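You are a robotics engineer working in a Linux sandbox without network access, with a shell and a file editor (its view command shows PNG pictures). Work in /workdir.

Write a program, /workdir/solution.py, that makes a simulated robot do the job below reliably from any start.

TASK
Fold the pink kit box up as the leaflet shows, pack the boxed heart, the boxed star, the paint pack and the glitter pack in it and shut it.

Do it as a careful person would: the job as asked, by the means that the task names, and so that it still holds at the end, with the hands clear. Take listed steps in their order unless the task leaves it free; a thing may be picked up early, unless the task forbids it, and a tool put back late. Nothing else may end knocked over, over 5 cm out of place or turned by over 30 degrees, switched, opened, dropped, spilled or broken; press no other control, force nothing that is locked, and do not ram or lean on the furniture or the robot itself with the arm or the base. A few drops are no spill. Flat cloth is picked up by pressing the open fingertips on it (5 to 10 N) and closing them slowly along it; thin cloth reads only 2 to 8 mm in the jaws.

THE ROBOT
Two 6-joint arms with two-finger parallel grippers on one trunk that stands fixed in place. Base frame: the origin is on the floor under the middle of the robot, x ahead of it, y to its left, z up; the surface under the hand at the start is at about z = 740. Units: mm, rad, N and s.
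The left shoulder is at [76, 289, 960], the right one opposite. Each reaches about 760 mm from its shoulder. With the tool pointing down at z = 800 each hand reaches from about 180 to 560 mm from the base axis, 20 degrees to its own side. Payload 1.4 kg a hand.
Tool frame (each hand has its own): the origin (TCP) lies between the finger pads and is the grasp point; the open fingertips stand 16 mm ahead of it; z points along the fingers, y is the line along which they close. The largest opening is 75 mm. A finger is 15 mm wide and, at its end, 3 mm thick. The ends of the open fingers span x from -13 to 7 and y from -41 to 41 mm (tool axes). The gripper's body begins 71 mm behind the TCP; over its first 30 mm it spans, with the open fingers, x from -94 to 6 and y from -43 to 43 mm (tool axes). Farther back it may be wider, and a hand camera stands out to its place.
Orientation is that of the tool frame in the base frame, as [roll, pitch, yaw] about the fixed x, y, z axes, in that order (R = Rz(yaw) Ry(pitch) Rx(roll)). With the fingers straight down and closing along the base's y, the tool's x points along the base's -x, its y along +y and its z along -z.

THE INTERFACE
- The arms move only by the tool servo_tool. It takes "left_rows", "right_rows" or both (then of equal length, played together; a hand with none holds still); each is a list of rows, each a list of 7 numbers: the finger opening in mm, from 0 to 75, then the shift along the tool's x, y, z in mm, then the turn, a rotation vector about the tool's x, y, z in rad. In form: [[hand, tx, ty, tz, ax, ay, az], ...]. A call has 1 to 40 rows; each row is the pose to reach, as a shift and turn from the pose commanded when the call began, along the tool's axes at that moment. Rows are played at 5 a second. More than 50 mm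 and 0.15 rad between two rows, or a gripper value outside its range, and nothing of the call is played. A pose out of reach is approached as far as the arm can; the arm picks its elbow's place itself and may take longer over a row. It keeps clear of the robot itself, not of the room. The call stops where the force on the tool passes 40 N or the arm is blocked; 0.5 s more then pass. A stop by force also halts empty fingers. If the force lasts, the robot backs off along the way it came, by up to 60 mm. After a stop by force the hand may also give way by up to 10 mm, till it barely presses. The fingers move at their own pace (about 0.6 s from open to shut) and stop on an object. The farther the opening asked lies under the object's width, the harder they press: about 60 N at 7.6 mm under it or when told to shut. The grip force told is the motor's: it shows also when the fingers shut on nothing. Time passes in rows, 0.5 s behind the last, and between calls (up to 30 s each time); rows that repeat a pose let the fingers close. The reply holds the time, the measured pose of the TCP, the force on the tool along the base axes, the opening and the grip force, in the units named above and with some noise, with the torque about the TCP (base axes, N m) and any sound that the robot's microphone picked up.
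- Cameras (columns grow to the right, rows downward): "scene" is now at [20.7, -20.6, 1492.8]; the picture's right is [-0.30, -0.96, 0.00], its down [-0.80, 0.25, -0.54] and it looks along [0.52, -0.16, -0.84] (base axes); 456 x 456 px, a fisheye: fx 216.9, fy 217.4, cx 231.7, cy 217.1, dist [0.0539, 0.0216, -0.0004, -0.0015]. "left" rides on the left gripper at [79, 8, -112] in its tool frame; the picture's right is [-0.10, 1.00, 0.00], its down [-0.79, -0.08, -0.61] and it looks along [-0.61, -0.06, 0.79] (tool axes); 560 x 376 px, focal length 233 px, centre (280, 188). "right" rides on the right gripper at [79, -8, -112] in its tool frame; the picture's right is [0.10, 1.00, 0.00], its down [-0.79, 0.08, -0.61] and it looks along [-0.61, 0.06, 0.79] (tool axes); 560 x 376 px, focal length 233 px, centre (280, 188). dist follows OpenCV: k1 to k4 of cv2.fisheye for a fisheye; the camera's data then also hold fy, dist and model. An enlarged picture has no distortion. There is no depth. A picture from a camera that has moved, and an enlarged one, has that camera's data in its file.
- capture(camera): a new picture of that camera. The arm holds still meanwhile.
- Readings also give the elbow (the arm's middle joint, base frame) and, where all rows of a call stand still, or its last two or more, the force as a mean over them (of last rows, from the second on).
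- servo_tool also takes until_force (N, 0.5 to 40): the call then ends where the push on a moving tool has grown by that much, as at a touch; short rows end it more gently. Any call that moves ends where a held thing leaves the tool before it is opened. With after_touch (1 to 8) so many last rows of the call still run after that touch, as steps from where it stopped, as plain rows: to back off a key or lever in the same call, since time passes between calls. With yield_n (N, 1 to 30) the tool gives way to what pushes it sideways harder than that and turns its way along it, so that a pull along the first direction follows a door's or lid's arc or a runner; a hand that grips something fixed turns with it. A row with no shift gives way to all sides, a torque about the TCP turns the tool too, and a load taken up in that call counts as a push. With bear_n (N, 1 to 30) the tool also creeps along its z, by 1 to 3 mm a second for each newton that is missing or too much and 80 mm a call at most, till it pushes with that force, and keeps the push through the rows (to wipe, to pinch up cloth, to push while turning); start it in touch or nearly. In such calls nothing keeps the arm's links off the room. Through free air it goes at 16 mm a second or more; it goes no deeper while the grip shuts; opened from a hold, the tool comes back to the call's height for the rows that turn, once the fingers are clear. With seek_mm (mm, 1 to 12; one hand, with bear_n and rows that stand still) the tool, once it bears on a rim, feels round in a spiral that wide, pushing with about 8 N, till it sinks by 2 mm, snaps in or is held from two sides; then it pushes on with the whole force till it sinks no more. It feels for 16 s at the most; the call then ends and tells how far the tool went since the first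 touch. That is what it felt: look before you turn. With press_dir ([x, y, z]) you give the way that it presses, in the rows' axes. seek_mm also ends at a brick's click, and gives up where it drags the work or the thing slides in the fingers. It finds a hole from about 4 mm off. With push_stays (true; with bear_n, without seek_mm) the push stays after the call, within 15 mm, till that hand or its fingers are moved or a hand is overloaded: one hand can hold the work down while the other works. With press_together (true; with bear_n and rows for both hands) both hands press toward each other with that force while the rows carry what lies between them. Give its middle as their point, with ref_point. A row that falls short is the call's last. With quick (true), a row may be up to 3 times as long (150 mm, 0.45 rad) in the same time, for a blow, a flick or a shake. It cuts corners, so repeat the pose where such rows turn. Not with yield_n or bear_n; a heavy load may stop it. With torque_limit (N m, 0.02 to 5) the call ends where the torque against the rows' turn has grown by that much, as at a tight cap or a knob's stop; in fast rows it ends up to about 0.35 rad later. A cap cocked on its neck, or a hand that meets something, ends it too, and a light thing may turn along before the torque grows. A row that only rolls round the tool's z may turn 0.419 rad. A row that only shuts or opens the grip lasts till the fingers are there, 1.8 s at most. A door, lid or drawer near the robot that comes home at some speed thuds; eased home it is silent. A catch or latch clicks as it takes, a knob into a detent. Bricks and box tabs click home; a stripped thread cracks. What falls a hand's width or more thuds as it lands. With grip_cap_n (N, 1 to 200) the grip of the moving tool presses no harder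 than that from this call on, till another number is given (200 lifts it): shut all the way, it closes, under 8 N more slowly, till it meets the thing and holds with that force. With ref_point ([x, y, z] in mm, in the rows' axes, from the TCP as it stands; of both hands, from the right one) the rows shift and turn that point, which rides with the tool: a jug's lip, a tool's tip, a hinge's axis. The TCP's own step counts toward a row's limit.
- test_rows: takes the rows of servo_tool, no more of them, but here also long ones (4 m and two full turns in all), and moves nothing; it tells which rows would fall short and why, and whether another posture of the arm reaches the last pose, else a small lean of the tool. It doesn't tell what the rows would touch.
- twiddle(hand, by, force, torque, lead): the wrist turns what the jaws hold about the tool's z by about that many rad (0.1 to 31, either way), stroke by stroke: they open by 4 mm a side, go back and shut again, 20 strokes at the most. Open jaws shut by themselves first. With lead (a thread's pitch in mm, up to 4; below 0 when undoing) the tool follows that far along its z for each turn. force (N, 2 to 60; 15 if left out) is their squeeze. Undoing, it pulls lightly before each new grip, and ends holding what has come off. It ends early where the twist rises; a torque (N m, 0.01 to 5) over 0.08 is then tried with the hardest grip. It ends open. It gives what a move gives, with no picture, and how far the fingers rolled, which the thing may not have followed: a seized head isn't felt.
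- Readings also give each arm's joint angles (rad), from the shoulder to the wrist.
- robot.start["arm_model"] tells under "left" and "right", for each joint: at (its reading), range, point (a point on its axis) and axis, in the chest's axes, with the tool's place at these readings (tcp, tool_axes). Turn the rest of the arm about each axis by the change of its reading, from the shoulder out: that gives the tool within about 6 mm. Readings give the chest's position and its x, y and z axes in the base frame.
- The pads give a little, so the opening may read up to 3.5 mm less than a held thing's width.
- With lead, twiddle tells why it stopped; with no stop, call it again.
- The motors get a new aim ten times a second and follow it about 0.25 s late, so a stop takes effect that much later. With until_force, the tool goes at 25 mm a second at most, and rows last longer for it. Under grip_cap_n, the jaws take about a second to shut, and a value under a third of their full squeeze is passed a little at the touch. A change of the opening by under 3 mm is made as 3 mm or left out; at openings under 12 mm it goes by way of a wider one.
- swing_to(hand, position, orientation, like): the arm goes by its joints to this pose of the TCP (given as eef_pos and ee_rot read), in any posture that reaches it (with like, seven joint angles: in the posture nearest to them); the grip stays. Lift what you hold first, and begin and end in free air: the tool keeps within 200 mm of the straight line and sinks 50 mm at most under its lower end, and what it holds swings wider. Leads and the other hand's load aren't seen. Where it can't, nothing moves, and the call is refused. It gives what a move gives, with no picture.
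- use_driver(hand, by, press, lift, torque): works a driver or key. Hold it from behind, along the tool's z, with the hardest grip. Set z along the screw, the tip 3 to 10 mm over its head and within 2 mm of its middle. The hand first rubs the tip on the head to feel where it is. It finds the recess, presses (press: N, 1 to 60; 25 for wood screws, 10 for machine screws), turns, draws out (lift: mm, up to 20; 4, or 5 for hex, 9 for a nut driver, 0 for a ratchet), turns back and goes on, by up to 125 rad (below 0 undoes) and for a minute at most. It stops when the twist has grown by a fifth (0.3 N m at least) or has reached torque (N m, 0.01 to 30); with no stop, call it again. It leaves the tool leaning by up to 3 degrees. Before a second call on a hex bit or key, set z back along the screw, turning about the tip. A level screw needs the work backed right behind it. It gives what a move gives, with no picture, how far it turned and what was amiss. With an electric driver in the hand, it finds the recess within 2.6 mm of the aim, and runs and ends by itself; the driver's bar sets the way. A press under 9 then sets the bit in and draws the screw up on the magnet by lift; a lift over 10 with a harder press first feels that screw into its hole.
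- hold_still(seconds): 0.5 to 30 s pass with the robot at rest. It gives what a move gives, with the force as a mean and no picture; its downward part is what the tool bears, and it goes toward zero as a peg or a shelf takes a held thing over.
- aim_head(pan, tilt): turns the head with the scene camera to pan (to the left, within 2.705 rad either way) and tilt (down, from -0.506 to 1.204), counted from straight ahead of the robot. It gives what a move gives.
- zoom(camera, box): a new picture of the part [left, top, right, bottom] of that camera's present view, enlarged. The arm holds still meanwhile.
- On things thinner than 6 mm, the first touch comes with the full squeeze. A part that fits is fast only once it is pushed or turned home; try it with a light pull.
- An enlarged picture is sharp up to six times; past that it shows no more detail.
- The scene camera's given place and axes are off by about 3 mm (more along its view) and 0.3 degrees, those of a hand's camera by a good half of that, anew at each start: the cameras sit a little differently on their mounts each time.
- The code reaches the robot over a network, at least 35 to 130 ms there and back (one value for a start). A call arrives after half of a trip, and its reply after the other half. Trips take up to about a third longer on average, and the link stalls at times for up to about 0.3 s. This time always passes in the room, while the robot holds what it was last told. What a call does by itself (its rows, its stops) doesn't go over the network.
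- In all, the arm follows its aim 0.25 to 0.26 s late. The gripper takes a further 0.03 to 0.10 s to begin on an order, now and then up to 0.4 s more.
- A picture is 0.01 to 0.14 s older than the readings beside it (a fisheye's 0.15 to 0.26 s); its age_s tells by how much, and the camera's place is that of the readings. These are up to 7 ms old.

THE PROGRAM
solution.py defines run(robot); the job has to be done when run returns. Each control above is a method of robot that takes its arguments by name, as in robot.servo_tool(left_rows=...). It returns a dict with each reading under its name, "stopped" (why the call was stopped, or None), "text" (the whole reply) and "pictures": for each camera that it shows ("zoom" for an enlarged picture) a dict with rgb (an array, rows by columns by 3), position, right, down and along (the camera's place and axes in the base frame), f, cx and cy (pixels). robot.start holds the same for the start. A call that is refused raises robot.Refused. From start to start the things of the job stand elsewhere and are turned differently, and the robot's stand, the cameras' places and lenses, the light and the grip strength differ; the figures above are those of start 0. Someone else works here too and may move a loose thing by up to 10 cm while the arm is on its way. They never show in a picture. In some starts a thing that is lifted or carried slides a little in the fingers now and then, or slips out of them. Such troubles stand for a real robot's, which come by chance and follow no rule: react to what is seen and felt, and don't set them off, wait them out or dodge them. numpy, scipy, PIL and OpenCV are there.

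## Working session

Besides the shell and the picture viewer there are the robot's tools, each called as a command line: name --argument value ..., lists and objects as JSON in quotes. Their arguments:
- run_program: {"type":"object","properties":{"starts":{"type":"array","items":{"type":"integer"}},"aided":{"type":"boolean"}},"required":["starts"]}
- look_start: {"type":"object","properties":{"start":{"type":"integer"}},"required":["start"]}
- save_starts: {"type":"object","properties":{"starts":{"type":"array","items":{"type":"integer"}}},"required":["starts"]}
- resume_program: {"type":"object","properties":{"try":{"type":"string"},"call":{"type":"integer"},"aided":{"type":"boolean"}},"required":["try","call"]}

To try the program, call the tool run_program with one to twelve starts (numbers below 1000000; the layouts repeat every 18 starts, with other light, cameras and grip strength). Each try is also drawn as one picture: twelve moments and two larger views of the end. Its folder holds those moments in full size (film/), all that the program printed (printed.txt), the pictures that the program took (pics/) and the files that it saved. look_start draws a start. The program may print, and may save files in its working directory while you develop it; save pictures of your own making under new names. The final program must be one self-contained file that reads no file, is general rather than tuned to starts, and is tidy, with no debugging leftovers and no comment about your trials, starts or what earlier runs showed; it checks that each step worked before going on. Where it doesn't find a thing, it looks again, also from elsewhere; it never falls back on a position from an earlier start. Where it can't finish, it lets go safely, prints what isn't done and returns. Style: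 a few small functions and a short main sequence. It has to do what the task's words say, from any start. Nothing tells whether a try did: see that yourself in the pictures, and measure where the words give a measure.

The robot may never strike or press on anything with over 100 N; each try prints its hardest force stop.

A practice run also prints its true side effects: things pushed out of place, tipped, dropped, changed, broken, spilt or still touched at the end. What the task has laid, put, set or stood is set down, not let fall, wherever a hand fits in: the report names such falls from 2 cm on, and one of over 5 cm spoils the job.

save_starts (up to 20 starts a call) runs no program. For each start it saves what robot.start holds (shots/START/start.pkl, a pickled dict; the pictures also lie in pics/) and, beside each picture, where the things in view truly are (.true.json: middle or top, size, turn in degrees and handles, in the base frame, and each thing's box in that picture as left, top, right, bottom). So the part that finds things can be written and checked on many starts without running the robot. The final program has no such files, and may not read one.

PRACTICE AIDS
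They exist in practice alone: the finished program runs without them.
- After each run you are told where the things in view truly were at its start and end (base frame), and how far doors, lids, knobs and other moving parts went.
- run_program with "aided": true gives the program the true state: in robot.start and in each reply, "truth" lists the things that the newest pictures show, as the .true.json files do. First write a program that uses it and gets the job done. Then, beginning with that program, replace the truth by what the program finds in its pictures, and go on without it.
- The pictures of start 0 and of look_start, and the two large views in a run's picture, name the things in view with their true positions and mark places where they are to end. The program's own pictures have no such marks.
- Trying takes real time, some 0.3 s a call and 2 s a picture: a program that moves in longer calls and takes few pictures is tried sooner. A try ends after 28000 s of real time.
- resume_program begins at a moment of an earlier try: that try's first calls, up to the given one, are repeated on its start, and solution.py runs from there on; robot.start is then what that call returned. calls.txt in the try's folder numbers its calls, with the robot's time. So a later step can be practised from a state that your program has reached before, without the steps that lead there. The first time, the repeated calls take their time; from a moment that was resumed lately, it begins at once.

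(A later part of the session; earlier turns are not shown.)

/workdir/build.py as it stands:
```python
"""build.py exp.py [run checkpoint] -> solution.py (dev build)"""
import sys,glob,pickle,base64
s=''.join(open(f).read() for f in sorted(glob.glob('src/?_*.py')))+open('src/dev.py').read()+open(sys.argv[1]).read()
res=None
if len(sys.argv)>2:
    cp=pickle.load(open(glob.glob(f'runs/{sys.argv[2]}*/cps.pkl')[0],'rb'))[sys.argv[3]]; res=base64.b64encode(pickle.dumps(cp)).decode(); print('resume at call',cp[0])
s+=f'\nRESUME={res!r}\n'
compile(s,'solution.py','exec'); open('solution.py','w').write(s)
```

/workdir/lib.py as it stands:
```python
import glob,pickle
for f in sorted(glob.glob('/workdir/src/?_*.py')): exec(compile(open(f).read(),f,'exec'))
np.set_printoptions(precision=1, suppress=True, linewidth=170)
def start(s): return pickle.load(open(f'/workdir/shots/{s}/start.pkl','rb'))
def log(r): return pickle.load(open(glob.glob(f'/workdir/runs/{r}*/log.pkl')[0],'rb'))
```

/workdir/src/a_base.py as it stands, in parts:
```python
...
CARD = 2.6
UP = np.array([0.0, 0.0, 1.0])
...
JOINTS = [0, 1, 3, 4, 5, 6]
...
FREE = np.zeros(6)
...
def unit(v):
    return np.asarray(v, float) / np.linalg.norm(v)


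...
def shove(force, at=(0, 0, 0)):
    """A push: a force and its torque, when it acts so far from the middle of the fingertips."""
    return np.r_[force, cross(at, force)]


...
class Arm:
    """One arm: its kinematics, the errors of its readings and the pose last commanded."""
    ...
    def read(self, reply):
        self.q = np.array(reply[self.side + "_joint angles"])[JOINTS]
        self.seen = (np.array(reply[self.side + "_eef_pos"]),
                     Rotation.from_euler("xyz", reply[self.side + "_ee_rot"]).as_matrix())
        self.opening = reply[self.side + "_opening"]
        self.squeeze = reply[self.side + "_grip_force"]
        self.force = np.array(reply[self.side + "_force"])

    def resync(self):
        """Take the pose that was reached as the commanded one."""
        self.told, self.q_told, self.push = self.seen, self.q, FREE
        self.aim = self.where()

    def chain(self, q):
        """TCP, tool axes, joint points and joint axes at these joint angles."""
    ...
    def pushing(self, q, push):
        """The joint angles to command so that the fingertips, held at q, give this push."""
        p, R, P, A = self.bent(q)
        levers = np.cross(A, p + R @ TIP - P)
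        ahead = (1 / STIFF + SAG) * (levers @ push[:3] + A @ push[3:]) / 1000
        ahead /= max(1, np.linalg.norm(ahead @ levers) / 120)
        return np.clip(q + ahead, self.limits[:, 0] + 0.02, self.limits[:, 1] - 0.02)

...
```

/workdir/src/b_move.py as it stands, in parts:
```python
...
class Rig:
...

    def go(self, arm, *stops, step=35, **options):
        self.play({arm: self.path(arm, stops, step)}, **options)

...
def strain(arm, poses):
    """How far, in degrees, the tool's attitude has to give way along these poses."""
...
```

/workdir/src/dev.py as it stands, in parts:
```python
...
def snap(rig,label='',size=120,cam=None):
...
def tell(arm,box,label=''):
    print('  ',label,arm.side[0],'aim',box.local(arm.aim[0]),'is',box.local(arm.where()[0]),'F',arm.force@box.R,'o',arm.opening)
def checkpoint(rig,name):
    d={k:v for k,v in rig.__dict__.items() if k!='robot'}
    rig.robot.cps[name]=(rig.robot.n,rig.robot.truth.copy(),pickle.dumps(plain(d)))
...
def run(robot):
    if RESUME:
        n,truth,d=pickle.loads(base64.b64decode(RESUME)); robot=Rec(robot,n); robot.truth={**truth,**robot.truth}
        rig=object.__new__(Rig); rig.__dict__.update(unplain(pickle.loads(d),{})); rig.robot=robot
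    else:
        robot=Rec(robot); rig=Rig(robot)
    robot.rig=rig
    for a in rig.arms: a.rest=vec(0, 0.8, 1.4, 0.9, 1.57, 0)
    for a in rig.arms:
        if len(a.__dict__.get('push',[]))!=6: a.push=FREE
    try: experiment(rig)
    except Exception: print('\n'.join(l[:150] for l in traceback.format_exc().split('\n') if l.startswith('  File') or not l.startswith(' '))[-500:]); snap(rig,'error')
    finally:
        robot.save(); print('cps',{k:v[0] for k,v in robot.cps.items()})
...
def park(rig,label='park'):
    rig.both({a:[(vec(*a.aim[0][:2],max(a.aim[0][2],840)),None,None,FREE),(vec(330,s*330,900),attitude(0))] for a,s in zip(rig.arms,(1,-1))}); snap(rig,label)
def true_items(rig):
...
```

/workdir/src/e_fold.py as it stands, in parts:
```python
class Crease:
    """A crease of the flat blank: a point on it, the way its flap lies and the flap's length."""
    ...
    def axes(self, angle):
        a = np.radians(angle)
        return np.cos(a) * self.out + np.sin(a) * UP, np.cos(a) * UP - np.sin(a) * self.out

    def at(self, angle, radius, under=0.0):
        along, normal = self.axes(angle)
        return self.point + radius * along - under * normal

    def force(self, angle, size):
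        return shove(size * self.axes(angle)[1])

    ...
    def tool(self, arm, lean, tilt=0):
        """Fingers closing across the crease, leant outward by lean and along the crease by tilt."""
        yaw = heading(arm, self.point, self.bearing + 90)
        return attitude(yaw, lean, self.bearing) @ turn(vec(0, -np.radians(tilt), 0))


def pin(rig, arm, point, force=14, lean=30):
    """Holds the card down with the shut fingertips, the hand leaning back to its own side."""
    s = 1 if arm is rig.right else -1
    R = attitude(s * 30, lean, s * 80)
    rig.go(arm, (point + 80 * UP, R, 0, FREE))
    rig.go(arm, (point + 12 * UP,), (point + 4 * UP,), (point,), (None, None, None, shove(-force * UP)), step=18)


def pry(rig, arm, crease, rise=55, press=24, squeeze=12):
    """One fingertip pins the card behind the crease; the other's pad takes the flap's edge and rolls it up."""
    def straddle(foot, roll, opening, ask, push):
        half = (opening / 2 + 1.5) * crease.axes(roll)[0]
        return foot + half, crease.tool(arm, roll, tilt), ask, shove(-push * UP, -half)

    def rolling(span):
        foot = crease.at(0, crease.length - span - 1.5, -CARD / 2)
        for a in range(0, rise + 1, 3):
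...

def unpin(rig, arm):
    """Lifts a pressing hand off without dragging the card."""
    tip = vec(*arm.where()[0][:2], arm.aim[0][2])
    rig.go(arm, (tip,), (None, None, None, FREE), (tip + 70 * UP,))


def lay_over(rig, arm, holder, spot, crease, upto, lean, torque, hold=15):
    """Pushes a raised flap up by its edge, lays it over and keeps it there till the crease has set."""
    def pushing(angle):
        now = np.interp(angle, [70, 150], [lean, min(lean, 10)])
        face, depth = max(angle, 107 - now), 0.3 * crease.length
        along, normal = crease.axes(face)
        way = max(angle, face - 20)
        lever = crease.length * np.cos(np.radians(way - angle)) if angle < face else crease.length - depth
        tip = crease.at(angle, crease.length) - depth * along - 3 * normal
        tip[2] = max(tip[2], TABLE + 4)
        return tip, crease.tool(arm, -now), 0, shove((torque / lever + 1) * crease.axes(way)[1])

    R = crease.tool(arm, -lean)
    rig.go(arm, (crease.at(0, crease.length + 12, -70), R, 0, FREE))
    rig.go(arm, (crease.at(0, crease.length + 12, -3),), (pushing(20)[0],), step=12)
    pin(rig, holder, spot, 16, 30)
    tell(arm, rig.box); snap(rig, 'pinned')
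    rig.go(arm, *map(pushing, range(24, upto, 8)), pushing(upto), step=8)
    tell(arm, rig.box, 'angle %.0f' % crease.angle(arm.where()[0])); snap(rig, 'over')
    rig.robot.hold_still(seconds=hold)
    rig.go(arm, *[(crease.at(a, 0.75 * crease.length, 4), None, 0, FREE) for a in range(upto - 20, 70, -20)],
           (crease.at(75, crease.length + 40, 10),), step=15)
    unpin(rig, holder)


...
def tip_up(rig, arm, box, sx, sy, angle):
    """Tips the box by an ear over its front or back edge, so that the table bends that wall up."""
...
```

resume_program --try "026_start8" --call 152 --aided true

```text
start 8: the program ran to its end; ended at 470 s after 15 calls; force stops 0; side effects: order box lid is still touched; order box right dust is still touched; glitter pack was let fall 2 cm into its place; picture: runs/029_start8/film.png
truly, at the start (base frame, mm): pink kit box middle [373.0, 9.0, 741.0], turned -87.0 degrees; boxed heart middle [361.0, 209.0, 748.0], turned 75.0 degrees; pink kit box inside top [375.0, 9.0, 743.0], turned -87.0 degrees; boxed star middle [572.0, 210.0, 748.0], turned -112.0 degrees; paint pack middle [297.0, -260.0, 748.0], turned 64.0 degrees; glitter pack middle [399.0, -236.0, 748.0], turned -81.0 degrees; pink kit box right front ear middle [292.0, -105.0, 741.0], turned to -0.0 degrees (shut 90.0, open 0.0); pink kit box right side middle [379.0, -100.0, 741.0], turned to 0.0 degrees (shut 90.0, open 0.0); pink kit box front wall middle [289.0, 4.0, 741.0], turned to -0.0 degrees (shut 90.0, open 0.0); pink kit box wall top middle [263.0, 3.0, 741.0], turned to -0.0 degrees (shut 90.0, open 0.0); pink kit box inner wall middle [238.0, 2.0, 741.0], turned to 0.0 degrees (shut 90.0, open 0.0); pink kit box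 right back ear middle [463.0, -96.0, 741.0], turned to 0.0 degrees (shut 90.0, open 0.0); pink kit box back wall middle [458.0, 13.0, 741.0], turned to -0.0 degrees (shut 90.0, open 0.0); pink kit box right lid wing middle [544.0, -81.0, 741.0], turned to 0.0 degrees (shut 90.0, open 0.0); pink kit box left front ear middle [281.0, 113.0, 741.0], turned to -0.0 degrees (shut 90.0, open 0.0); pink kit box left side middle [368.0, 118.0, 741.0], turned to 0.0 degrees (shut 90.0, open 0.0)
truly, at the end (base frame, mm): pink kit box middle [367.0, -14.0, 742.0], turned -179.0 degrees; boxed heart middle [344.0, 317.0, 748.0], turned 180.0 degrees; pink kit box inside top [367.0, -16.0, 743.0], turned -179.0 degrees; boxed star middle [574.0, 276.0, 748.0], turned -110.0 degrees; paint pack middle [341.0, -395.0, 748.0], turned 0.0 degrees; pink kit box right lid wing middle [281.0, -182.0, 757.0], turned to 67.8 degrees (shut 90.0, open 0.0); pink kit box lid middle [369.0, -178.0, 741.0], turned to 0.1 degrees (shut 90.0, open 0.0); pink kit box back wall middle [368.0, -99.0, 741.0], turned to -0.1 degrees (shut 90.0, open 0.0); pink kit box left back ear middle [429.0, -74.0, 764.0], turned to 85.4 degrees (shut 90.0, open 0.0); pink kit box left lid wing middle [468.0, -179.0, 742.0], turned to 0.5 degrees (shut 90.0, open 0.0); pink kit box lid flap middle [370.0, -252.0, 742.0], turned to 0.3 degrees (shut 90.0, open 0.0); pink kit box right back ear middle [306.0, -75.0, 764.0], turned to 85.4 degrees (shut 90.0, open 0.0); pink kit box left side middle [454.0, -13.0, 764.0], turned to 88.7 degrees (shut 90.0, open 0.0); pink kit box right side middle [280.0, -16.0, 764.0], turned to 88.7 degrees (shut 90.0, open 0.0); pink kit box inner wall middle [366.0, 40.0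, 766.0], turned to 99.2 degrees (shut 90.0, open 0.0); pink kit box left front ear middle [424.0, 45.0, 765.0], turned to 89.6 degrees (shut 90.0, open 0.0)
truly, parts that move: pink kit box right front ear turns from 90 (shut) to 0 (open) degrees: -0 at the start, -0 to -0 on the way, -0 at the end; pink kit box right side turns from 90 (shut) to 0 (open) degrees: 0 at the start, 0 to 88.8 on the way, 88.7 at the end; pink kit box front wall turns from 90 (shut) to 0 (open) degrees: -0 at the start, -0 to 89.4 on the way, 89.4 at the end; pink kit box wall top turns from 90 (shut) to 0 (open) degrees: -0 at the start, -0 to 79.7 on the way, 79.7 at the end; pink kit box inner wall turns from 90 (shut) to 0 (open) degrees: 0 at the start, 0 to 99.2 on the way, 99.2 at the end; pink kit box right back ear turns from 90 (shut) to 0 (open) degrees: 0 at the start, 0 to 85.4 on the way, 85.4 at the end; pink kit box back wall turns from 90 (shut) to 0 (open) degrees: -0 at the start, -0.1 to 0.1 on the way, -0.1 at the end; pink kit box right lid wing turns from 90 (shut) to 0 (open) degrees: 0 at the start, 0 to 67.8 on the way, 67.8 at the end
  bite 58.8 10.5
  bite 58.8 10.8
pry tilt 0 end 51.0 45.2 6.2 25.5 True
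160 pried: box [367 -14 742] -179 t0 | LS~89 RS~89 LF~90 RF~90 LB=85 RB=85 FW=89 WT=80 IW=99 RW=23
    r aim [122.3 177.    4.1] is [130.  187.    5.9] F [0.6 0.5 0.9] o 0.0
165 pinned: box [367 -14 742] -179 t0 | LS=89 RS=89 LF~90 RF~90 LB=85 RB=85 FW~89 WT~80 IW=99 RW=23
  [166] right hand out of reach, approached as far as the arm can: row 10 (row 10: the arm would meet the other arm; short by 6.0 mm and 0.0 rad)
Traceback (most recent call last):
  File "solution.py", line 665, in run
  File "solution.py", line 680, in experiment
  File "solution.py", line 485, in lay_over
  File "solution.py", line 218, in go
  File "solution.py", line 215, in play
<run_path>.Failed: a move was stopped: out of reach

167 error: box [367 -14 742] -179 t0 | LS=89 RS=89 LF~90 RF~90 LB=85 RB=85 FW~89 WT~80 IW=99 RW=68
cps {}
```

```bash
cd /workdir && python3 - <<'E'
s=open('src/e_fold.py').read()
a=s.index('def pry('); b=s.index('def unpin(')
s=s[:a]+'''def pry(rig, arm, crease, upto=57, hold=0, press=24, squeeze=13):
    """One fingertip pins the card behind the crease; the other's pad takes the flap's edge and rolls it up."""
    def straddle(foot, roll, opening, ask, push):
        half = (opening / 2 + 1.5) * crease.axes(roll)[0]
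        return foot + half, crease.tool(arm, roll, tilt), ask, shove(-push * UP, -half)

    def rolling(span, angles):
        behind = span + 1.5 - crease.length
        foot = crease.at(0, -behind, -CARD / 2)
        for a in angles:
            edge = crease.at(a, crease.length) - foot
            roll = min(40, np.degrees(np.arcsin(unit(edge)[2])))
            opening = edge @ crease.axes(roll)[0] - 1.5
            if a > 90 + roll:
                opening = (behind * np.sin(np.radians(a)) + 1.3) / np.sin(np.radians(a - roll)) - 1.5
            yield straddle(foot, roll, opening, opening - 10 if opening > 22 else 0, press)

    for tilt in (0, 10, 20, 30):
        if strain(arm, rolling(62, range(0, upto, 15))) < 1:
            break
    tip, R = straddle(crease.at(0, crease.length - 70, -CARD / 2), -2.5, 74.5, 0, 0)[:2]
    rig.go(arm, (tip + 70 * UP, R, 74.5, FREE), (tip + 12 * UP,), grip_cap_n=squeeze)
    rig.go(arm, (tip + 4 * UP,), (tip + UP,), (tip, R, None, shove(-4 * UP)), (tip, R, None, shove(-17 * UP)), step=3)
    for ask in (55, 50, 45):
        rig.go(arm, (None, None, ask))
        print('  bite', arm.opening, arm.squeeze)
        if arm.opening > ask + 2:
            break
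    span = arm.opening
    way = list(rolling(span, range(0, 58, 3)))
    rig.go(arm, *way)
    held = arm.squeeze > 4 and arm.opening > way[-1][2] - 4
    print('pry tilt', tilt, 'end', round(way[-1][2] + 10, 1), arm.opening, arm.squeeze, arm.force[2], held)
    if held and upto > 57:
        for lo, hi in ((62, 100), (102, 130), (132, upto)):
            way = list(rolling(span, range(lo, hi + 1, 5)))
            rig.go(arm, *way, grip_cap_n=20)
            print('  ', way[-1][2], arm.opening, arm.squeeze); tell(arm, rig.box); snap(rig, 'roll')
        rig.robot.hold_still(seconds=hold)
        rig.go(arm, *[(tip, R, ask + 20, shove(-8 * UP)) for tip, R, ask, _ in rolling(span, (130, 110, 90, 70))])
    rig.go(arm, (None, None, None, shove(-8 * UP)), (None, None, 75), (None, None, None, FREE), (arm.aim[0] + 50 * UP,),
           grip_cap_n=200)
    return held


'''+s[b:]
open('src/e_fold.py','w').write(s)
E
cat > e3.py <<'E'
def experiment(rig):
    L,R=rig.arms
    for sx in(1,-1):
        pry(rig,R,Crease(rig.box,sx*83,177,90-90*sx,35.5),167,20); park(rig,'pried')
        checkpoint(rig,'wing%d'%sx)
    tip_up(rig,R,rig.box,1,1,40); park(rig,'tipped'); checkpoint(rig,'btip')
    lay_over(rig,R,L,rig.box.at(0,155,CARD),Crease(rig.box,0,221,90,36.5),180,35,200); park(rig)
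    checkpoint(rig,'flap')
E
python3 build.py e3.py 026 front
```

```text
resume at call 152
```

resume_program --try "026_start8" --call 152 --aided true

```text
start 8: the program ran to its end; ended at 590 s after 49 calls; force stops 0; side effects: glitter pack was let fall 2 cm into its place; picture: runs/030_start8/film.png
truly, at the start (base frame, mm): pink kit box middle [373.0, 9.0, 741.0], turned -87.0 degrees; boxed heart middle [361.0, 209.0, 748.0], turned 75.0 degrees; pink kit box inside top [375.0, 9.0, 743.0], turned -87.0 degrees; boxed star middle [572.0, 210.0, 748.0], turned -112.0 degrees; paint pack middle [297.0, -260.0, 748.0], turned 64.0 degrees; glitter pack middle [399.0, -236.0, 748.0], turned -81.0 degrees; pink kit box right front ear middle [292.0, -105.0, 741.0], turned to -0.0 degrees (shut 90.0, open 0.0); pink kit box right side middle [379.0, -100.0, 741.0], turned to 0.0 degrees (shut 90.0, open 0.0); pink kit box front wall middle [289.0, 4.0, 741.0], turned to -0.0 degrees (shut 90.0, open 0.0); pink kit box wall top middle [263.0, 3.0, 741.0], turned to -0.0 degrees (shut 90.0, open 0.0); pink kit box inner wall middle [238.0, 2.0, 741.0], turned to 0.0 degrees (shut 90.0, open 0.0); pink kit box right back ear middle [463.0, -96.0, 741.0], turned to 0.0 degrees (shut 90.0, open 0.0); pink kit box back wall middle [458.0, 13.0, 741.0], turned to -0.0 degrees (shut 90.0, open 0.0); pink kit box right lid wing middle [544.0, -81.0, 741.0], turned to 0.0 degrees (shut 90.0, open 0.0); pink kit box left front ear middle [281.0, 113.0, 741.0], turned to -0.0 degrees (shut 90.0, open 0.0); pink kit box left side middle [368.0, 118.0, 741.0], turned to 0.0 degrees (shut 90.0, open 0.0)
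truly, at the end (base frame, mm): pink kit box middle [349.0, -16.0, 741.0], turned -177.0 degrees; boxed heart middle [344.0, 317.0, 748.0], turned 180.0 degrees; pink kit box inside top [349.0, -17.0, 743.0], turned -177.0 degrees; boxed star middle [574.0, 276.0, 748.0], turned -110.0 degrees; paint pack middle [341.0, -395.0, 748.0], turned 0.0 degrees; glitter pack middle [440.0, -395.0, 748.0], turned -180.0 degrees; pink kit box lid flap middle [361.0, -250.0, 776.0], turned to 0.5 degrees (shut 90.0, open 0.0); pink kit box right lid wing middle [261.0, -183.0, 769.0], turned to 24.7 degrees (shut 90.0, open 0.0); pink kit box lid middle [357.0, -177.0, 761.0], turned to 0.0 degrees (shut 90.0, open 0.0); pink kit box left lid wing middle [454.0, -173.0, 768.0], turned to 23.8 degrees (shut 90.0, open 0.0); pink kit box back wall middle [353.0, -99.0, 746.0], turned to 11.3 degrees (shut 90.0, open 0.0); pink kit box right back ear middle [291.0, -79.0, 764.0], turned to 85.5 degrees (shut 90.0, open 0.0); pink kit box left back ear middle [414.0, -73.0, 765.0], turned to 85.2 degrees (shut 90.0, open 0.0); pink kit box wall top middle [346.0, 43.0, 787.0], turned to 79.8 degrees (shut 90.0, open 0.0); pink kit box front wall middle [346.0, 46.0, 764.0], turned to 89.4 degrees (shut 90.0, open 0.0); pink kit box inner wall middle [346.0, 39.0, 766.0], turned to 99.2 degrees (shut 90.0, open 0.0)
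truly, parts that move: pink kit box right front ear turns from 90 (shut) to 0 (open) degrees: -0 at the start, -0 to 89.6 on the way, 89.6 at the end; pink kit box right side turns from 90 (shut) to 0 (open) degrees: 0 at the start, 0 to 90.6 on the way, 90.5 at the end; pink kit box front wall turns from 90 (shut) to 0 (open) degrees: -0 at the start, -0 to 89.4 on the way, 89.4 at the end; pink kit box wall top turns from 90 (shut) to 0 (open) degrees: -0 at the start, -0 to 79.8 on the way, 79.8 at the end; pink kit box inner wall turns from 90 (shut) to 0 (open) degrees: 0 at the start, 0 to 99.2 on the way, 99.2 at the end; pink kit box right back ear turns from 90 (shut) to 0 (open) degrees: 0 at the start, 0 to 88.5 on the way, 85.5 at the end; pink kit box back wall turns from 90 (shut) to 0 (open) degrees: -0 at the start, -0.3 to 36.7 on the way, 11.3 at the end; pink kit box right lid wing turns from 90 (shut) to 0 (open) degrees: 0 at the start, 0 to 52.1 on the way, 24.7 at the end
  bite 57.6 12.5
pry tilt 0 end 50.0 43.9 6.6 27.6 True
   25.07771070804887 33.2 15.9
    r aim [ 74.  177.   14.8] is [ 97.9 190.9  20.2] F [ 1.5 -0.7 23.5] o 33.2
158 roll: box [367 -14 742] -179 t0 | LS=89 RS=89 LF~90 RF~90 LB=85 RB=85 FW~89 WT~80 IW=99 RW=48
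   0 32.1 17.4
    r aim [ 66.2 176.7   9.2] is [ 97.2 191.1  21.1] F [ 2.1 -0.4 26.1] o 32.1
160 roll: box [367 -14 742] -179 t0 | LS=89 RS=89 LF~90 RF~90 LB=85 RB=85 FW~89 WT~80 IW=99 RW=50
   0 32.1 16.8
    r aim [ 63.  176.7   5.4] is [ 98.4 190.7  19. ] F [-0.1 -3.8 25.6] o 32.1
162 roll: box [367 -14 742] -179 t0 | LS=89 RS=89 LF~90 RF=90 LB=85 RB=85 FW~89 WT~80 IW~99 RW=43
167 pried: box [368 -13 742] -179 t0 | LS~89 RS~89 LF~90 RF~90 LB=85 RB=85 FW=89 WT=80 IW=99 RW=25
  bite 68.7 8.2
pry tilt 0 end 59.6 52.4 5.3 21.9 True
   33.58080402666954 34.7 0.1
    r aim [-66.1 177.   17.6] is [-71.3 179.2  18.5] F [-4.7 -0.6 13.8] o 34.7
173 roll: box [360 -10 742] 180 t0 | LS=89 RS=89 LF~90 RF~90 LB=85 RB=85 FW~89 WT~80 IW=99 LW=24 RW=25
   16.104044730260547 17.3 0.0
    r aim [-72.2 178.3  12. ] is [-77.7 180.1  13.6] F [-4.3  0.5 13.8] o 17.3
175 roll: box [359 -10 742] 180 t0 | LS=89 RS=89 LF~90 RF~90 LB=85 RB=85 FW~89 WT~80 IW=99 LW=24 RW=25
   0 0.0 0.1
    r aim [-67.  178.5   6.7] is [-70.6 180.1   6.8] F [-5.7 -0.4 13.6] o 0.0
177 roll: box [358 -10 742] 180 t0 | LS=89 RS=89 LF~90 RF~90 LB=85 RB=85 FW~89 WT~80 IW=99 LW=24 RW=25
182 pried: box [355 -10 742] 179 t0 | LS~89 RS~89 LF~90 RF~90 LB=85 RB=85 FW=89 WT=80 IW=99 LW=24 RW=25
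ear 2.4
    r aim [48.  73.2 16.3] is [55.5 79.6 12. ] F [-0.9 -2.2  6.9] o 2.4
186 tipped: box [347 -29 780] -179 t37 | LS=89 RS=89 LF~90 RF~90 LB=85 RB=84 FW=89 WT=80 IW=99 BW=37 LW~24 RW=25
189 tipped: box [349 -16 741] -177 t0 | LS~89 RS~91 LF~90 RF~90 LB=85 RB=86 FW=89 WT=80 IW=99 BW=12 LW=24 RW=25
    r aim [  0.  254.8   4. ] is [  7.7 264.6   6.2] F [-0.9  0.5 -0.7] o 0.0
194 pinned: box [349 -17 753] -177 t11 | LS=89 RS=91 LF~90 RF~90 LB=85 RB=86 FW~89 WT~80 IW=99 BW=11 LW=24 RW=25
   angle 174 r aim [  0.  194.5   4.3] is [  2.5 203.6   3.1] F [-0.7 -0.9  8.6] o 0.0
196 over: box [349 -17 753] -177 t11 | LS=89 RS=91 LF~90 RF~90 LB=85 RB=86 FW~89 WT~80 IW=99 BW=11 LW=24 RW=25
201 park: box [349 -16 741] -177 t0 | LS~89 RS~90 LF~90 RF~90 LB=85 RB=86 FW=89 WT=80 IW=99 BW=11 LW=24 RW=25
cps {'wing1': 167, 'wing-1': 182, 'btip': 189, 'flap': 201}
```

```bash
cd /workdir && cat > /tmp/a.py <<'E'
exec(open('lib.py').read())
st=start(8); arms={s:Arm(st,s) for s in('left','right')}
for run in ('021','022','026','030'):
    L=log(run); print(run)
    for n,k,r in L[1:]:
        if n!='servo_tool': continue
        if r['stopped']: print('  STOP',r['n'],r['stopped'][:70])
        if 'left_rows' in k and 'right_rows' in k:
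          o=[]
          for s,a in arms.items():
            q=np.array(r[s+'_joint angles'])[JOINTS]; t=r['told'][s]
            o+=[a.chain(q)[0]-a.chain(t)[0],np.degrees(q-t)]
          print('  ',r['n'],*o)
print([r for n,k,r in log('026')[1:] if r['n']==136][0]['text'])
E
python3 /tmp/a.py
```

```text
021
   47 [ 0.7 -2.4 -0. ] [ 0.4  0.1 -0.1  0.   0.   0.5] [-2.2 -0.4 -0.5] [-0.1 -0.7  0.9 -0.5 -0.1 -0.2]
   54 [ 0.1 -1.9  0.1] [ 0.3  0.  -0.   0.   0.   0.5] [ 0.3 -0.2 -1.2] [ 0.3  0.3 -0.  -0.1  0.5  0. ]
   64 [-3.1 -1.8 -3.2] [ 0.3 -0.2  1.1 -0.5  0.   0.2] [ 1.6  0.2 -1. ] [-0.   0.3 -0.1 -0.3 -0.1  0.3]
   71 [ 1.2 -1.8 -1.1] [ 0.6 -0.2  0.4 -0.8  0.4  0.5] [ 1.   0.2 -1.4] [-0.   0.3 -0.  -0.3 -0.1  0.3]
   81 [-1.6 -1.4 -3.5] [ 0.3  0.2  0.7 -0.5  0.2  0.5] [ 0.6  0.6 -0.9] [-0.   0.7 -0.5  0.4 -0.3 -0.2]
   87 [ 4.1 -2.1 -1.4] [ 0.7  0.8 -0.7 -0.2  0.3  0.2] [ 1.2  0.6 -0.5] [-0.   0.7 -0.7  0.4 -0.3 -0.1]
  STOP 93 stopped in row 5 (right hand): the force on the tool passed its limit 
022
   103 [-0.2  2.  -1.5] [-0.3 -0.1  0.4 -0.5  0.2 -0.3] [ 0.4  0.9 -5.1] [ 0.1  0.2  0.9 -1.3 -0.3 -0.4]
   119 [-1.2 -2.2 -2.6] [ 0.4  0.2  0.4 -0.2  0.  -0. ] [ 2.4 -1.8  0.9] [-0.3  0.3 -0.7  0.1  0.1 -0.2]
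  STOP 122 stopped in row 3 (left hand): the force on the tool passed its limit a
  STOP 127 stopped in row 16 (left hand): the held thing left the tool; the comma
026
  STOP 136 stopped in row 11 (left hand): the held thing left the tool; the comma
  STOP 137 stopped in row 6 (left hand): the held thing left the tool; the comman
   137 [ 1.5 -2.8  9.9] [-0.3 -1.1 -0.3  0.8 -1.4 -0.2] [59.4 71.3 73.4] [ -0.3  -7.4  -3.9  -7.8 -11.4   3.2]
   138 [ 2.5 -2.9  8. ] [ 0.1 -0.8 -0.6  0.7 -0.2  0. ] [53.2 63.2 64.3] [-0.2 -6.8 -3.3 -6.8 -9.7  2.9]
   151 [ 1.6 -1.8 -1.5] [ 0.4  0.3 -0.  -0.4  0.2  0.5] [-4.1  1.4  3.3] [ 1.3 -0.3 -0.1  1.2  2.2  1.5]
030
   166 [ 1.4 -1.8 -0.9] [ 0.4  0.1  0.  -0.4  0.2  0.5] [-3.5  0.6  5.6] [ 1.3 -0.5 -0.5  1.6  2.3  0.9]
   181 [ 0.4 -1.5 -0.7] [ 0.3  0.   0.1 -0.2  0.1  0.4] [-5.5  0.3  5.8] [ 1.5 -0.9 -0.   1.5  2.7  1.2]
   188 [ 0.4 -2.  -0.7] [ 0.4  0.   0.1 -0.2  0.1  0.4] [-5.7 -0.   5. ] [ 1.3 -0.8  0.   1.5  2.7  1.5]
   200 [-2.3 -2.1 -1.5] [ 0.4 -0.6  1.1 -0.6  0.2  0.4] [-4.  -1.2  5.1] [ 0.9 -0.1 -0.8  1.9  2.3  1. ]
time_s: 408.0
left_eef_pos: [379.7, 45.9, 776.3]
left_ee_rot: [-3.07, -0.003, -3.101]
left_force: [0.1, 0.4, 0.1]
left_ft_torque: [0.0, 0.03, -0.04]
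left_opening: 20.9
left_grip_force: 2.3
left_joint angles: [0.585, 0.822, 0.0, 1.501, 0.778, 1.51, 0.625]
left_elbow: [238.1, 182.1, 1140.0]
right_eef_pos: [380.5, -20.9, 759.8]
right_ee_rot: [2.66, 0.44, -2.628]
right_force: [1.3, 0.5, 0.5]
right_ft_torque: [0.05, -0.01, 0.01]
right_opening: 0.0
right_grip_force: 38.3
right_joint angles: [0.536, 0.695, 0.0, 1.936, 0.061, 1.098, 0.023]
right_elbow: [222.9, -204.1, 1163.0]
left joints allow a turn about the tool's z of: [0.524, -1.396]
chest position: [-0.0, -0.2, 960.0]
chest axes: [[1.0, 0.0, 0.0], [0.0, 1.0, 0.0], [0.0, 0.0, 1.0]]
head pan, tilt: [-0.002, 1.1]
stopped in row 11 (left hand): the held thing left the tool; the commanded pose is now the measured one
```

```bash
cd /workdir
python3 - <<'E'
s=open('src/a_base.py').read()
s=s.replace("self.told, self.q_told, self.push = self.seen, self.q, FREE","self.told, self.q_told, self.push, self.adrift = self.seen, self.q, FREE, True")
s=s.replace("/ 120)","/ 135)")
open('src/a_base.py','w').write(s)
s=open('src/b_move.py').read()
s=s.replace('''    def go(self''','''    def anchor(self, arm):
        """After a stop the commanded pose is only roughly known: an absolute move in free air sets it again."""
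        if arm.adrift:
            p, R = arm.told
            reply = self.robot.swing_to(hand=arm.side, position=p.tolist(), like=np.insert(arm.q_told, 2, 0).tolist(),
                                        orientation=Rotation.from_matrix(R).as_euler("xyz").tolist())
            arm.read(reply)
            arm.adrift = False

    def go(self''')
open('src/b_move.py','w').write(s)
s=open('src/dev.py').read()
s=s.replace("for a,s in zip(rig.arms,(1,-1))}); snap(rig,label)","for a,s in zip(rig.arms,(1,-1))}); [rig.anchor(a) for a in rig.arms]; snap(rig,label)")
s=s.replace("    try: experiment(rig)","    for a in rig.arms: a.__dict__.setdefault('adrift',True)\n    try: experiment(rig)")
open('src/dev.py','w').write(s)
s=open('src/e_fold.py').read()
s=s.replace("roll = min(40,","roll = min(33,")
s=s.replace("ask, shove(-push * UP, -half)","ask, shove(-push * UP - min(3, max(0, roll)) * crease.out, -half)")
a=s.index("    R = crease.tool(arm, -lean)\n"); b=s.index("    tell(arm, rig.box, 'angle")
s=s[:a]+'''    R = crease.tool(arm, -lean)
    rig.go(arm, (crease.at(0, crease.length + 15, -70), R, 0, FREE))
    rig.go(arm, (crease.at(0, crease.length + 12, -5),), (crease.at(0, crease.length - 14, -5),), (None,), step=10)
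    rig.go(arm, (crease.at(0, crease.length - 14, 0),), (None, None, None, shove(-6 * UP)), step=3)
    tell(arm, rig.box)
    pin(rig, holder, spot, 16, 30)
    tell(arm, rig.box); snap(rig, 'pinned')
    rig.go(arm, *map(pushing, range(32, upto, 8)), pushing(upto), step=8)
'''+s[b:]
open('src/e_fold.py','w').write(s)
E
cat > e3.py <<'E'
def experiment(rig):
    L,R=rig.arms
    park(rig); tell(L,rig.box); tell(R,rig.box)
    for sx in(1,-1):
        pry(rig,R,Crease(rig.box,sx*83,177,90-90*sx,35.5),162,20); park(rig,'pried')
        checkpoint(rig,'wing%d'%sx)
    tip_up(rig,R,rig.box,1,1,40); park(rig,'tipped'); checkpoint(rig,'btip')
    lay_over(rig,R,L,rig.box.at(0,155,CARD),Crease(rig.box,0,221,90,36.5),180,48,200); park(rig)
    checkpoint(rig,'flap')
E
python3 build.py e3.py 026 front
```

```text
resume at call 152
```

resume_program --try "026_start8" --call 152 --aided true

```text
start 8: the program ran to its end; ended at 479 s after 17 calls; force stops 0; side effects: glitter pack was let fall 2 cm into its place; picture: runs/031_start8/film.png
truly, at the start (base frame, mm): pink kit box middle [373.0, 9.0, 741.0], turned -87.0 degrees; boxed heart middle [361.0, 209.0, 748.0], turned 75.0 degrees; pink kit box inside top [375.0, 9.0, 743.0], turned -87.0 degrees; boxed star middle [572.0, 210.0, 748.0], turned -112.0 degrees; paint pack middle [297.0, -260.0, 748.0], turned 64.0 degrees; glitter pack middle [399.0, -236.0, 748.0], turned -81.0 degrees; pink kit box right front ear middle [292.0, -105.0, 741.0], turned to -0.0 degrees (shut 90.0, open 0.0); pink kit box right side middle [379.0, -100.0, 741.0], turned to 0.0 degrees (shut 90.0, open 0.0); pink kit box front wall middle [289.0, 4.0, 741.0], turned to -0.0 degrees (shut 90.0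, open 0.0); pink kit box wall top middle [263.0, 3.0, 741.0], turned to -0.0 degrees (shut 90.0, open 0.0); pink kit box inner wall middle [238.0, 2.0, 741.0], turned to 0.0 degrees (shut 90.0, open 0.0); pink kit box right back ear middle [463.0, -96.0, 741.0], turned to 0.0 degrees (shut 90.0, open 0.0); pink kit box back wall middle [458.0, 13.0, 741.0], turned to -0.0 degrees (shut 90.0, open 0.0); pink kit box right lid wing middle [544.0, -81.0, 741.0], turned to 0.0 degrees (shut 90.0, open 0.0); pink kit box left front ear middle [281.0, 113.0, 741.0], turned to -0.0 degrees (shut 90.0, open 0.0); pink kit box left side middle [368.0, 118.0, 741.0], turned to 0.0 degrees (shut 90.0, open 0.0)
truly, at the end (base frame, mm): pink kit box middle [371.0, -12.0, 742.0], turned -179.0 degrees; boxed heart middle [344.0, 317.0, 748.0], turned 180.0 degrees; pink kit box inside top [371.0, -14.0, 743.0], turned -179.0 degrees; boxed star middle [574.0, 276.0, 748.0], turned -110.0 degrees; pink kit box right lid wing middle [279.0, -180.0, 749.0], turned to 26.6 degrees (shut 90.0, open 0.0); pink kit box lid middle [375.0, -175.0, 741.0], turned to 0.1 degrees (shut 90.0, open 0.0); pink kit box right back ear middle [311.0, -74.0, 765.0], turned to 85.3 degrees (shut 90.0, open 0.0); pink kit box lid flap middle [377.0, -250.0, 742.0], turned to 0.7 degrees (shut 90.0, open 0.0); pink kit box back wall middle [373.0, -96.0, 742.0], turned to -0.1 degrees (shut 90.0, open 0.0); pink kit box right side middle [284.0, -14.0, 764.0], turned to 88.7 degrees (shut 90.0, open 0.0); pink kit box left back ear middle [434.0, -71.0, 765.0], turned to 85.3 degrees (shut 90.0, open 0.0); pink kit box left lid wing middle [474.0, -176.0, 742.0], turned to 0.5 degrees (shut 90.0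, open 0.0); pink kit box wall top middle [370.0, 46.0, 787.0], turned to 79.7 degrees (shut 90.0, open 0.0); pink kit box inner wall middle [370.0, 43.0, 766.0], turned to 99.2 degrees (shut 90.0, open 0.0); pink kit box front wall middle [370.0, 50.0, 764.0], turned to 89.4 degrees (shut 90.0, open 0.0); pink kit box left side middle [458.0, -10.0, 764.0], turned to 88.7 degrees (shut 90.0, open 0.0)
truly, parts that move: pink kit box right front ear turns from 90 (shut) to 0 (open) degrees: -0 at the start, -0 to -0 on the way, -0 at the end; pink kit box right side turns from 90 (shut) to 0 (open) degrees: 0 at the start, 0 to 88.8 on the way, 88.7 at the end; pink kit box front wall turns from 90 (shut) to 0 (open) degrees: -0 at the start, -0 to 89.4 on the way, 89.4 at the end; pink kit box wall top turns from 90 (shut) to 0 (open) degrees: -0 at the start, -0 to 79.7 on the way, 79.7 at the end; pink kit box inner wall turns from 90 (shut) to 0 (open) degrees: 0 at the start, 0 to 99.2 on the way, 99.2 at the end; pink kit box right back ear turns from 90 (shut) to 0 (open) degrees: 0 at the start, 0 to 85.4 on the way, 85.3 at the end; pink kit box back wall turns from 90 (shut) to 0 (open) degrees: -0 at the start, -0.2 to 0.1 on the way, -0.1 at the end; pink kit box right lid wing turns from 90 (shut) to 0 (open) degrees: 0 at the start, 0 to 56.9 on the way, 26.6 at the end
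156 park: box [369 -14 741] -180 t0 | LS~89 RS~89 LF~90 RF~90 LB=85 RB=85 FW=89 WT=80 IW=99
    l aim [  36.7 -344.3  160. ] is [  35.  -343.3  158.4] F [0.9 0.6 0.7] o 19.9
    r aim [ 41.1 315.7 160. ] is [ 41.6 315.4 161.4] F [-1.3 -1.3  1.6] o 0.0
  bite 64.8 10.7
pry tilt 0 end 56.2 53.6 7.9 24.8 True
   29.185198458211786 33.3 6.9
    r aim [ 69.9 177.   14.1] is [ 92.1 181.2  18.7] F [ 2.6 -0.2 22.3] o 33.3
162 roll: box [371 -12 742] -178 t0 | LS=89 RS=89 LF~90 RF~90 LB=85 RB=85 FW~89 WT~80 IW=99 RW=42
   14.461213921763985 33.2 16.7
    r aim [ 70.1 177.3  10.1] is [ 98.6 181.2  19.1] F [ 5.8 -0.3 24.3] o 33.2
164 roll: box [371 -12 742] -178 t0 | LS=89 RS=89 LF~90 RF~90 LB=85 RB=85 FW~89 WT~80 IW=99 RW=44
   0 33.2 16.4
    r aim [ 65.1 177.4   6.8] is [ 98.7 181.8  20.1] F [ 4.8 -1.2 25.9] o 33.2
166 roll: box [371 -12 742] -178 t0 | LS=89 RS=89 LF~90 RF~90 LB=85 RB=85 FW~89 WT~80 IW=99 RW=45
  [168] right hand out of reach, approached as far as the arm can: row 5 (row 5: joint 4 at its end (1 is at the shoulder); short by 9.0 mm and 0.035 rad)
Traceback (most recent call last):
  File "solution.py", line 689, in run
  File "solution.py", line 704, in experiment
  File "solution.py", line 477, in pry
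  File "solution.py", line 227, in go
  File "solution.py", line 215, in play
<run_path>.Failed: a move was stopped: out of reach

169 error: box [371 -12 742] -179 t0 | LS~89 RS=89 LF~90 RF~90 LB=85 RB=85 FW~89 WT=80 IW=99 RW=27
cps {}
```

```bash
cd /workdir && cat > /tmp/a.py <<'E'
exec(open('lib.py').read())
st=start(8); a=Arm(st,'right'); print(np.degrees(a.limits).T)
for n,k,r in log('031')[1:]:
    if n=='servo_tool' and r['n']>=158:
        q=np.array(r['right_joint angles'])[JOINTS]; print(r['n'],np.degrees(q),np.degrees(r['told']['right']),len(k['right_rows']))
        if r['n']==168: print(np.array(k['right_rows']).round(2).tolist()); print(r['text'][-400:])
E
python3 /tmp/a.py
```

```text
[[-148.  -88.    2.  -88.    2. -118.]
 [ 173.  118.  175.   88.  178.  118.]]
158 [ 37.3  21.9 137.2  18.5  90.8 -58.8] [ 37.5  25.5 139.1  16.5  87.2 -58.7] 9
159 [ 37.3  21.9 137.2  18.4  91.  -58.9] [ 37.5  25.5 139.1  16.5  87.2 -58.7] 3
160 [ 27.1  44.1 102.5  60.1  77.6 -72.4] [ 26.8  48.8 102.7  40.1  77.4 -76.2] 21
161 [ 26.   49.9  96.8  66.9  75.2 -74.6] [ 25.7  53.5  96.2  42.3  77.3 -78.3] 8
163 [ 26.   51.5  94.8  68.8  75.3 -75. ] [ 25.3  55.   94.2  42.   77.7 -78.6] 6
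165 [ 25.9  52.7  93.3  70.4  75.3 -75.4] [ 24.9  56.3  92.5  41.7  78.  -78.9] 7
168 [ 26.4  50.9  91.3  87.4  73.5 -73.4] [ 26.3  49.   97.7  58.3  76.5 -75. ] 8
[[33.58, 0.26, 14.78, -5.16, -0.05, 0.01, 0.02], [33.58, 0.42, 29.6, -10.95, -0.1, 0.01, 0.04], [33.58, 0.48, 44.42, -17.38, -0.15, 0.02, 0.06], [33.58, 0.43, 59.2, -24.44, -0.2, 0.03, 0.08], [33.58, 0.25, 73.89, -32.12, -0.25, 0.04, 0.1], [41.61, -0.84, 77.46, -33.62, -0.25, 0.04, 0.1], [52.96, -2.37, 82.51, -35.73, -0.25, 0.04, 0.1], [61.97, -3.59, 86.53, -37.4, -0.25, 0.04, 0.1]]
1.525, 1.283, -1.281]
right_elbow: [261.1, -200.1, 1127.0]
right hand out of reach, approached as far as the arm can: row 5 (row 5: joint 4 at its end (1 is at the shoulder); short by 9.0 mm and 0.035 rad)
right joints allow a turn about the tool's z of: [3.491, -0.698]
chest position: [-0.0, -0.2, 960.0]
chest axes: [[1.0, 0.0, 0.0], [0.0, 1.0, 0.0], [0.0, 0.0, 1.0]]
head pan, tilt: [-0.002, 1.1]
```

```bash
cd /workdir && python3 - <<'E'
s=open('src/e_fold.py').read()
a=s.index('def pry('); b=s.index('def unpin(')
s=s[:a]+'''def pry(rig, arm, crease, start, upto, hold=0, press=24):
    """One fingertip pins the card behind the crease; the other's pad takes the flap's edge and rolls it up."""
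    def straddle(foot, roll, opening, ask, push):
        half = (opening / 2 + 1.5) * crease.axes(roll)[0]
        force = -push * UP - min(4, max(0, roll), push / 5) * crease.out
        return foot + half, crease.tool(arm, roll, tilt), ask, shove(force, -half)

    def rolling(span, angles, push=press):
        behind = span + 1.5 - reach
        foot = crease.at(0, -behind, -CARD / 2)
        rise = [np.degrees(np.arcsin(unit(crease.at(a, crease.length) - foot)[2])) for a in (start, *angles)]
        for a, up in zip(angles, rise[1:]):
            roll = min(32, up - rise[0]) if a < 90 else 32
            opening = (crease.at(a, crease.length) - foot) @ crease.axes(roll)[0] - 1.5
            if a > 90 + roll:
                opening = (behind * np.sin(np.radians(a)) + 1.3) / np.sin(np.radians(a - roll)) - 1.5
            yield straddle(foot, roll, opening, opening - 10 if opening > 22 else 0, push)

    reach = crease.length * np.cos(np.radians(start))
    for tilt in (0, 10, 20, 30):
        if strain(arm, rolling(62, range(start, upto, 15))) < 1:
            break
    tip, R = straddle(crease.at(0, reach - 70, -CARD / 2), -2.5, 74.5, 0, 0)[:2]
    rig.go(arm, (tip + 70 * UP, R, 74.5, FREE), (tip + 25 * UP,), grip_cap_n=13)
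    rig.go(arm, (tip + 4 * UP,), (tip + UP,), (tip, R, None, shove(-4 * UP)), (tip, R, None, shove(-17 * UP)), step=5)
    for ask in (55, 50, 45):
        rig.go(arm, (None, None, ask))
        print('  bite', arm.opening, arm.squeeze)
        if arm.opening > ask + 2:
            break
    span = arm.opening
    way = list(rolling(span, range(start, min(upto, 81) + 1, 3)))
    rig.go(arm, *way)
    held = arm.squeeze > 4 and arm.opening > way[-1][2] - 4
    print('pry tilt', tilt, 'end', round(way[-1][2] + 10, 1), arm.opening, arm.squeeze, arm.force[2], held)
    if upto > 81:
        tell(arm, rig.box); snap(rig, 'roll')
        for lo, hi in ((86, 120), (122, upto)):
            way = list(rolling(span, range(lo, hi + 1, 5)))
            rig.go(arm, *way, grip_cap_n=20)
            print('  ', way[-1][2], arm.opening, arm.squeeze); tell(arm, rig.box); snap(rig, 'roll')
        rig.robot.hold_still(seconds=hold)
    back = list(rolling(span, range(min(upto, 130), start + upto // 4, -15), 10))
    rig.go(arm, *[(tip, R, min(75, ask + 22), push) for tip, R, ask, push in back], (None, None, 75),
           (None, None, None, FREE), (back[-1][0] + 60 * UP,), grip_cap_n=200)
    return held


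'''+s[b:]
open('src/e_fold.py','w').write(s)
E
cat > e3.py <<'E'
def experiment(rig):
    L,R=rig.arms
    park(rig)
    for sx in(1,-1):
        pry(rig,R,Crease(rig.box,sx*83,177,90-90*sx,35.5),0,57); park(rig,'pried')
        checkpoint(rig,'pwing%d'%sx)
        pry(rig,R,Crease(rig.box,sx*83,177,90-90*sx,35.5),25,167,20); park(rig,'pried')
        checkpoint(rig,'wing%d'%sx)
    tip_up(rig,R,rig.box,1,1,40); park(rig,'tipped'); checkpoint(rig,'btip')
    lay_over(rig,R,L,rig.box.at(0,155,CARD),Crease(rig.box,0,221,90,36.5),180,48,200); park(rig)
    checkpoint(rig,'flap')
E
python3 build.py e3.py 026 front
```

```text
resume at call 152
```

resume_program --try "026_start8" --call 152 --aided true

```text
start 8: the program ran to its end; ended at 558 s after 40 calls; force stops 0; side effects: order box left dust is still touched; glitter pack was let fall 2 cm into its place; picture: runs/032_start8/film.png
truly, at the start (base frame, mm): pink kit box middle [373.0, 9.0, 741.0], turned -87.0 degrees; boxed heart middle [361.0, 209.0, 748.0], turned 75.0 degrees; pink kit box inside top [375.0, 9.0, 743.0], turned -87.0 degrees; boxed star middle [572.0, 210.0, 748.0], turned -112.0 degrees; paint pack middle [297.0, -260.0, 748.0], turned 64.0 degrees; glitter pack middle [399.0, -236.0, 748.0], turned -81.0 degrees; pink kit box right front ear middle [292.0, -105.0, 741.0], turned to -0.0 degrees (shut 90.0, open 0.0); pink kit box right side middle [379.0, -100.0, 741.0], turned to 0.0 degrees (shut 90.0, open 0.0); pink kit box front wall middle [289.0, 4.0, 741.0], turned to -0.0 degrees (shut 90.0, open 0.0); pink kit box wall top middle [263.0, 3.0, 741.0], turned to -0.0 degrees (shut 90.0, open 0.0); pink kit box inner wall middle [238.0,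 2.0, 741.0], turned to 0.0 degrees (shut 90.0, open 0.0); pink kit box right back ear middle [463.0, -96.0, 741.0], turned to 0.0 degrees (shut 90.0, open 0.0); pink kit box back wall middle [458.0, 13.0, 741.0], turned to -0.0 degrees (shut 90.0, open 0.0); pink kit box right lid wing middle [544.0, -81.0, 741.0], turned to 0.0 degrees (shut 90.0, open 0.0); pink kit box left front ear middle [281.0, 113.0, 741.0], turned to -0.0 degrees (shut 90.0, open 0.0); pink kit box left side middle [368.0, 118.0, 741.0], turned to 0.0 degrees (shut 90.0, open 0.0)
truly, at the end (base frame, mm): pink kit box middle [364.0, -11.0, 742.0], turned 179.0 degrees; boxed heart middle [344.0, 317.0, 748.0], turned 180.0 degrees; pink kit box inside top [364.0, -13.0, 743.0], turned 179.0 degrees; boxed star middle [574.0, 276.0, 748.0], turned -110.0 degrees; paint pack middle [341.0, -395.0, 748.0], turned 0.0 degrees; pink kit box left lid wing middle [433.0, -178.0, 755.0], turned to 126.6 degrees (shut 90.0, open 0.0); pink kit box lid middle [361.0, -174.0, 742.0], turned to 0.2 degrees (shut 90.0, open 0.0); pink kit box lid flap middle [359.0, -249.0, 742.0], turned to 0.4 degrees (shut 90.0, open 0.0); pink kit box back wall middle [363.0, -95.0, 742.0], turned to -0.1 degrees (shut 90.0, open 0.0); pink kit box left back ear middle [425.0, -73.0, 765.0], turned to 85.3 degrees (shut 90.0, open 0.0); pink kit box right lid wing middle [281.0, -175.0, 758.0], turned to 98.4 degrees (shut 90.0, open 0.0); pink kit box right back ear middle [301.0, -70.0, 765.0], turned to 85.2 degrees (shut 90.0, open 0.0); pink kit box left side middle [451.0, -13.0, 764.0], turned to 88.6 degrees (shut 90.0, open 0.0); pink kit box right side middle [277.0, -9.0, 764.0], turned to 88.6 degrees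 (shut 90.0, open 0.0); pink kit box inner wall middle [366.0, 44.0, 766.0], turned to 99.2 degrees (shut 90.0, open 0.0); pink kit box wall top middle [366.0, 48.0, 787.0], turned to 79.8 degrees (shut 90.0, open 0.0)
truly, parts that move: pink kit box right front ear turns from 90 (shut) to 0 (open) degrees: -0 at the start, -0 to -0 on the way, -0 at the end; pink kit box right side turns from 90 (shut) to 0 (open) degrees: 0 at the start, 0 to 88.8 on the way, 88.6 at the end; pink kit box front wall turns from 90 (shut) to 0 (open) degrees: -0 at the start, -0 to 89.4 on the way, 89.4 at the end; pink kit box wall top turns from 90 (shut) to 0 (open) degrees: -0 at the start, -0 to 79.8 on the way, 79.8 at the end; pink kit box inner wall turns from 90 (shut) to 0 (open) degrees: 0 at the start, 0 to 99.2 on the way, 99.2 at the end; pink kit box right back ear turns from 90 (shut) to 0 (open) degrees: 0 at the start, 0 to 85.4 on the way, 85.2 at the end; pink kit box back wall turns from 90 (shut) to 0 (open) degrees: -0 at the start, -0.2 to 0.1 on the way, -0.1 at the end; pink kit box right lid wing turns from 90 (shut) to 0 (open) degrees: 0 at the start, 0 to 164 on the way, 98.4 at the end
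156 park: box [369 -14 741] -180 t0 | LS~89 RS~89 LF~90 RF~90 LB=85 RB=85 FW=89 WT=80 IW=99
  bite 64.4 12.1
pry tilt 0 end 55.8 53.2 8.1 24.8 True
163 pried: box [367 -14 742] -180 t0 | LS~89 RS~89 LF~90 RF~90 LB=85 RB=85 FW=89 WT=80 IW=99 RW=26
  bite 64.4 10.2
pry tilt 0 end 50.0 41.5 0.2 25.9 False
    r aim [ 72.7 177.   15. ] is [ 71.5 181.6  16. ] F [ 5.8  1.5 25.9] o 41.5
168 roll: box [364 -15 742] -180 t0 | LS=89 RS=89 LF~90 RF~90 LB=85 RB=85 FW~89 WT~80 IW=99 RW=97
   20.123197876056814 21.9 0.1
    r aim [ 59.1 176.4  11.4] is [ 60.1 181.8  12.9] F [ 4.8 -0.1 25.8] o 21.9
170 roll: box [364 -14 742] -180 t0 | LS=89 RS=89 LF~90 RF~90 LB=85 RB=85 FW~89 WT~80 IW=99 RW=137
   0 9.4 20.8
    r aim [ 51.1 177.4   6.3] is [ 55.  183.1  10.2] F [ 4.7  1.  25.9] o 9.4
172 roll: box [364 -14 742] -180 t0 | LS=89 RS=89 LF~90 RF~90 LB=85 RB=85 FW~89 WT~80 IW=99 RW=164
176 pried: box [365 -14 742] -180 t0 | LS~89 RS~89 LF~90 RF~90 LB=85 RB=85 FW=89 WT=80 IW=99 RW=98
  bite 68.7 7.7
pry tilt 0 end 59.6 49.5 0.1 18.3 False
183 pried: box [363 -14 742] 180 t0 | LS~89 RS~89 LF~90 RF~90 LB=85 RB=85 FW=89 WT=80 IW=99 LW=23 RW=98
  bite 68.9 9.4
pry tilt 0 end 53.6 45.2 4.2 20.7 True
    r aim [-70.3 177.   14.9] is [-80.3 169.8  18. ] F [-4.  -1.6 20.7] o 45.2
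188 roll: box [365 -14 742] 180 t0 | LS=89 RS=89 LF~90 RF~90 LB=85 RB=85 FW~89 WT~80 IW=99 LW=86 RW=98
   23.939414308760746 23.6 0.1
    r aim [-57.3 177.4  12.4] is [-68.3 168.4  14.2] F [-6.7 -1.  16.3] o 23.6
190 roll: box [364 -14 742] 180 t0 | LS=89 RS=89 LF~90 RF~90 LB=85 RB=85 FW~89 WT~80 IW=99 LW=120 RW=98
  [191] stopped in row 10 (right hand): the arm was blocked; the commanded pose is now the measured one
Traceback (most recent call last):
  File "solution.py", line 692, in run
  File "solution.py", line 709, in experiment
  File "solution.py", line 477, in pry
  File "solution.py", line 227, in go
  File "solution.py", line 215, in play
<run_path>.Failed: a move was stopped: stopped in row 10 (right hand): the arm was blocked; the commanded pose is now the measured one

192 error: box [364 -11 742] 179 t0 | LS=89 RS=89 LF~90 RF~90 LB=85 RB=85 FW~89 WT~80 IW=99 LW=127 RW=98
cps {'pwing1': 163, 'wing1': 176, 'pwing-1': 183}
```

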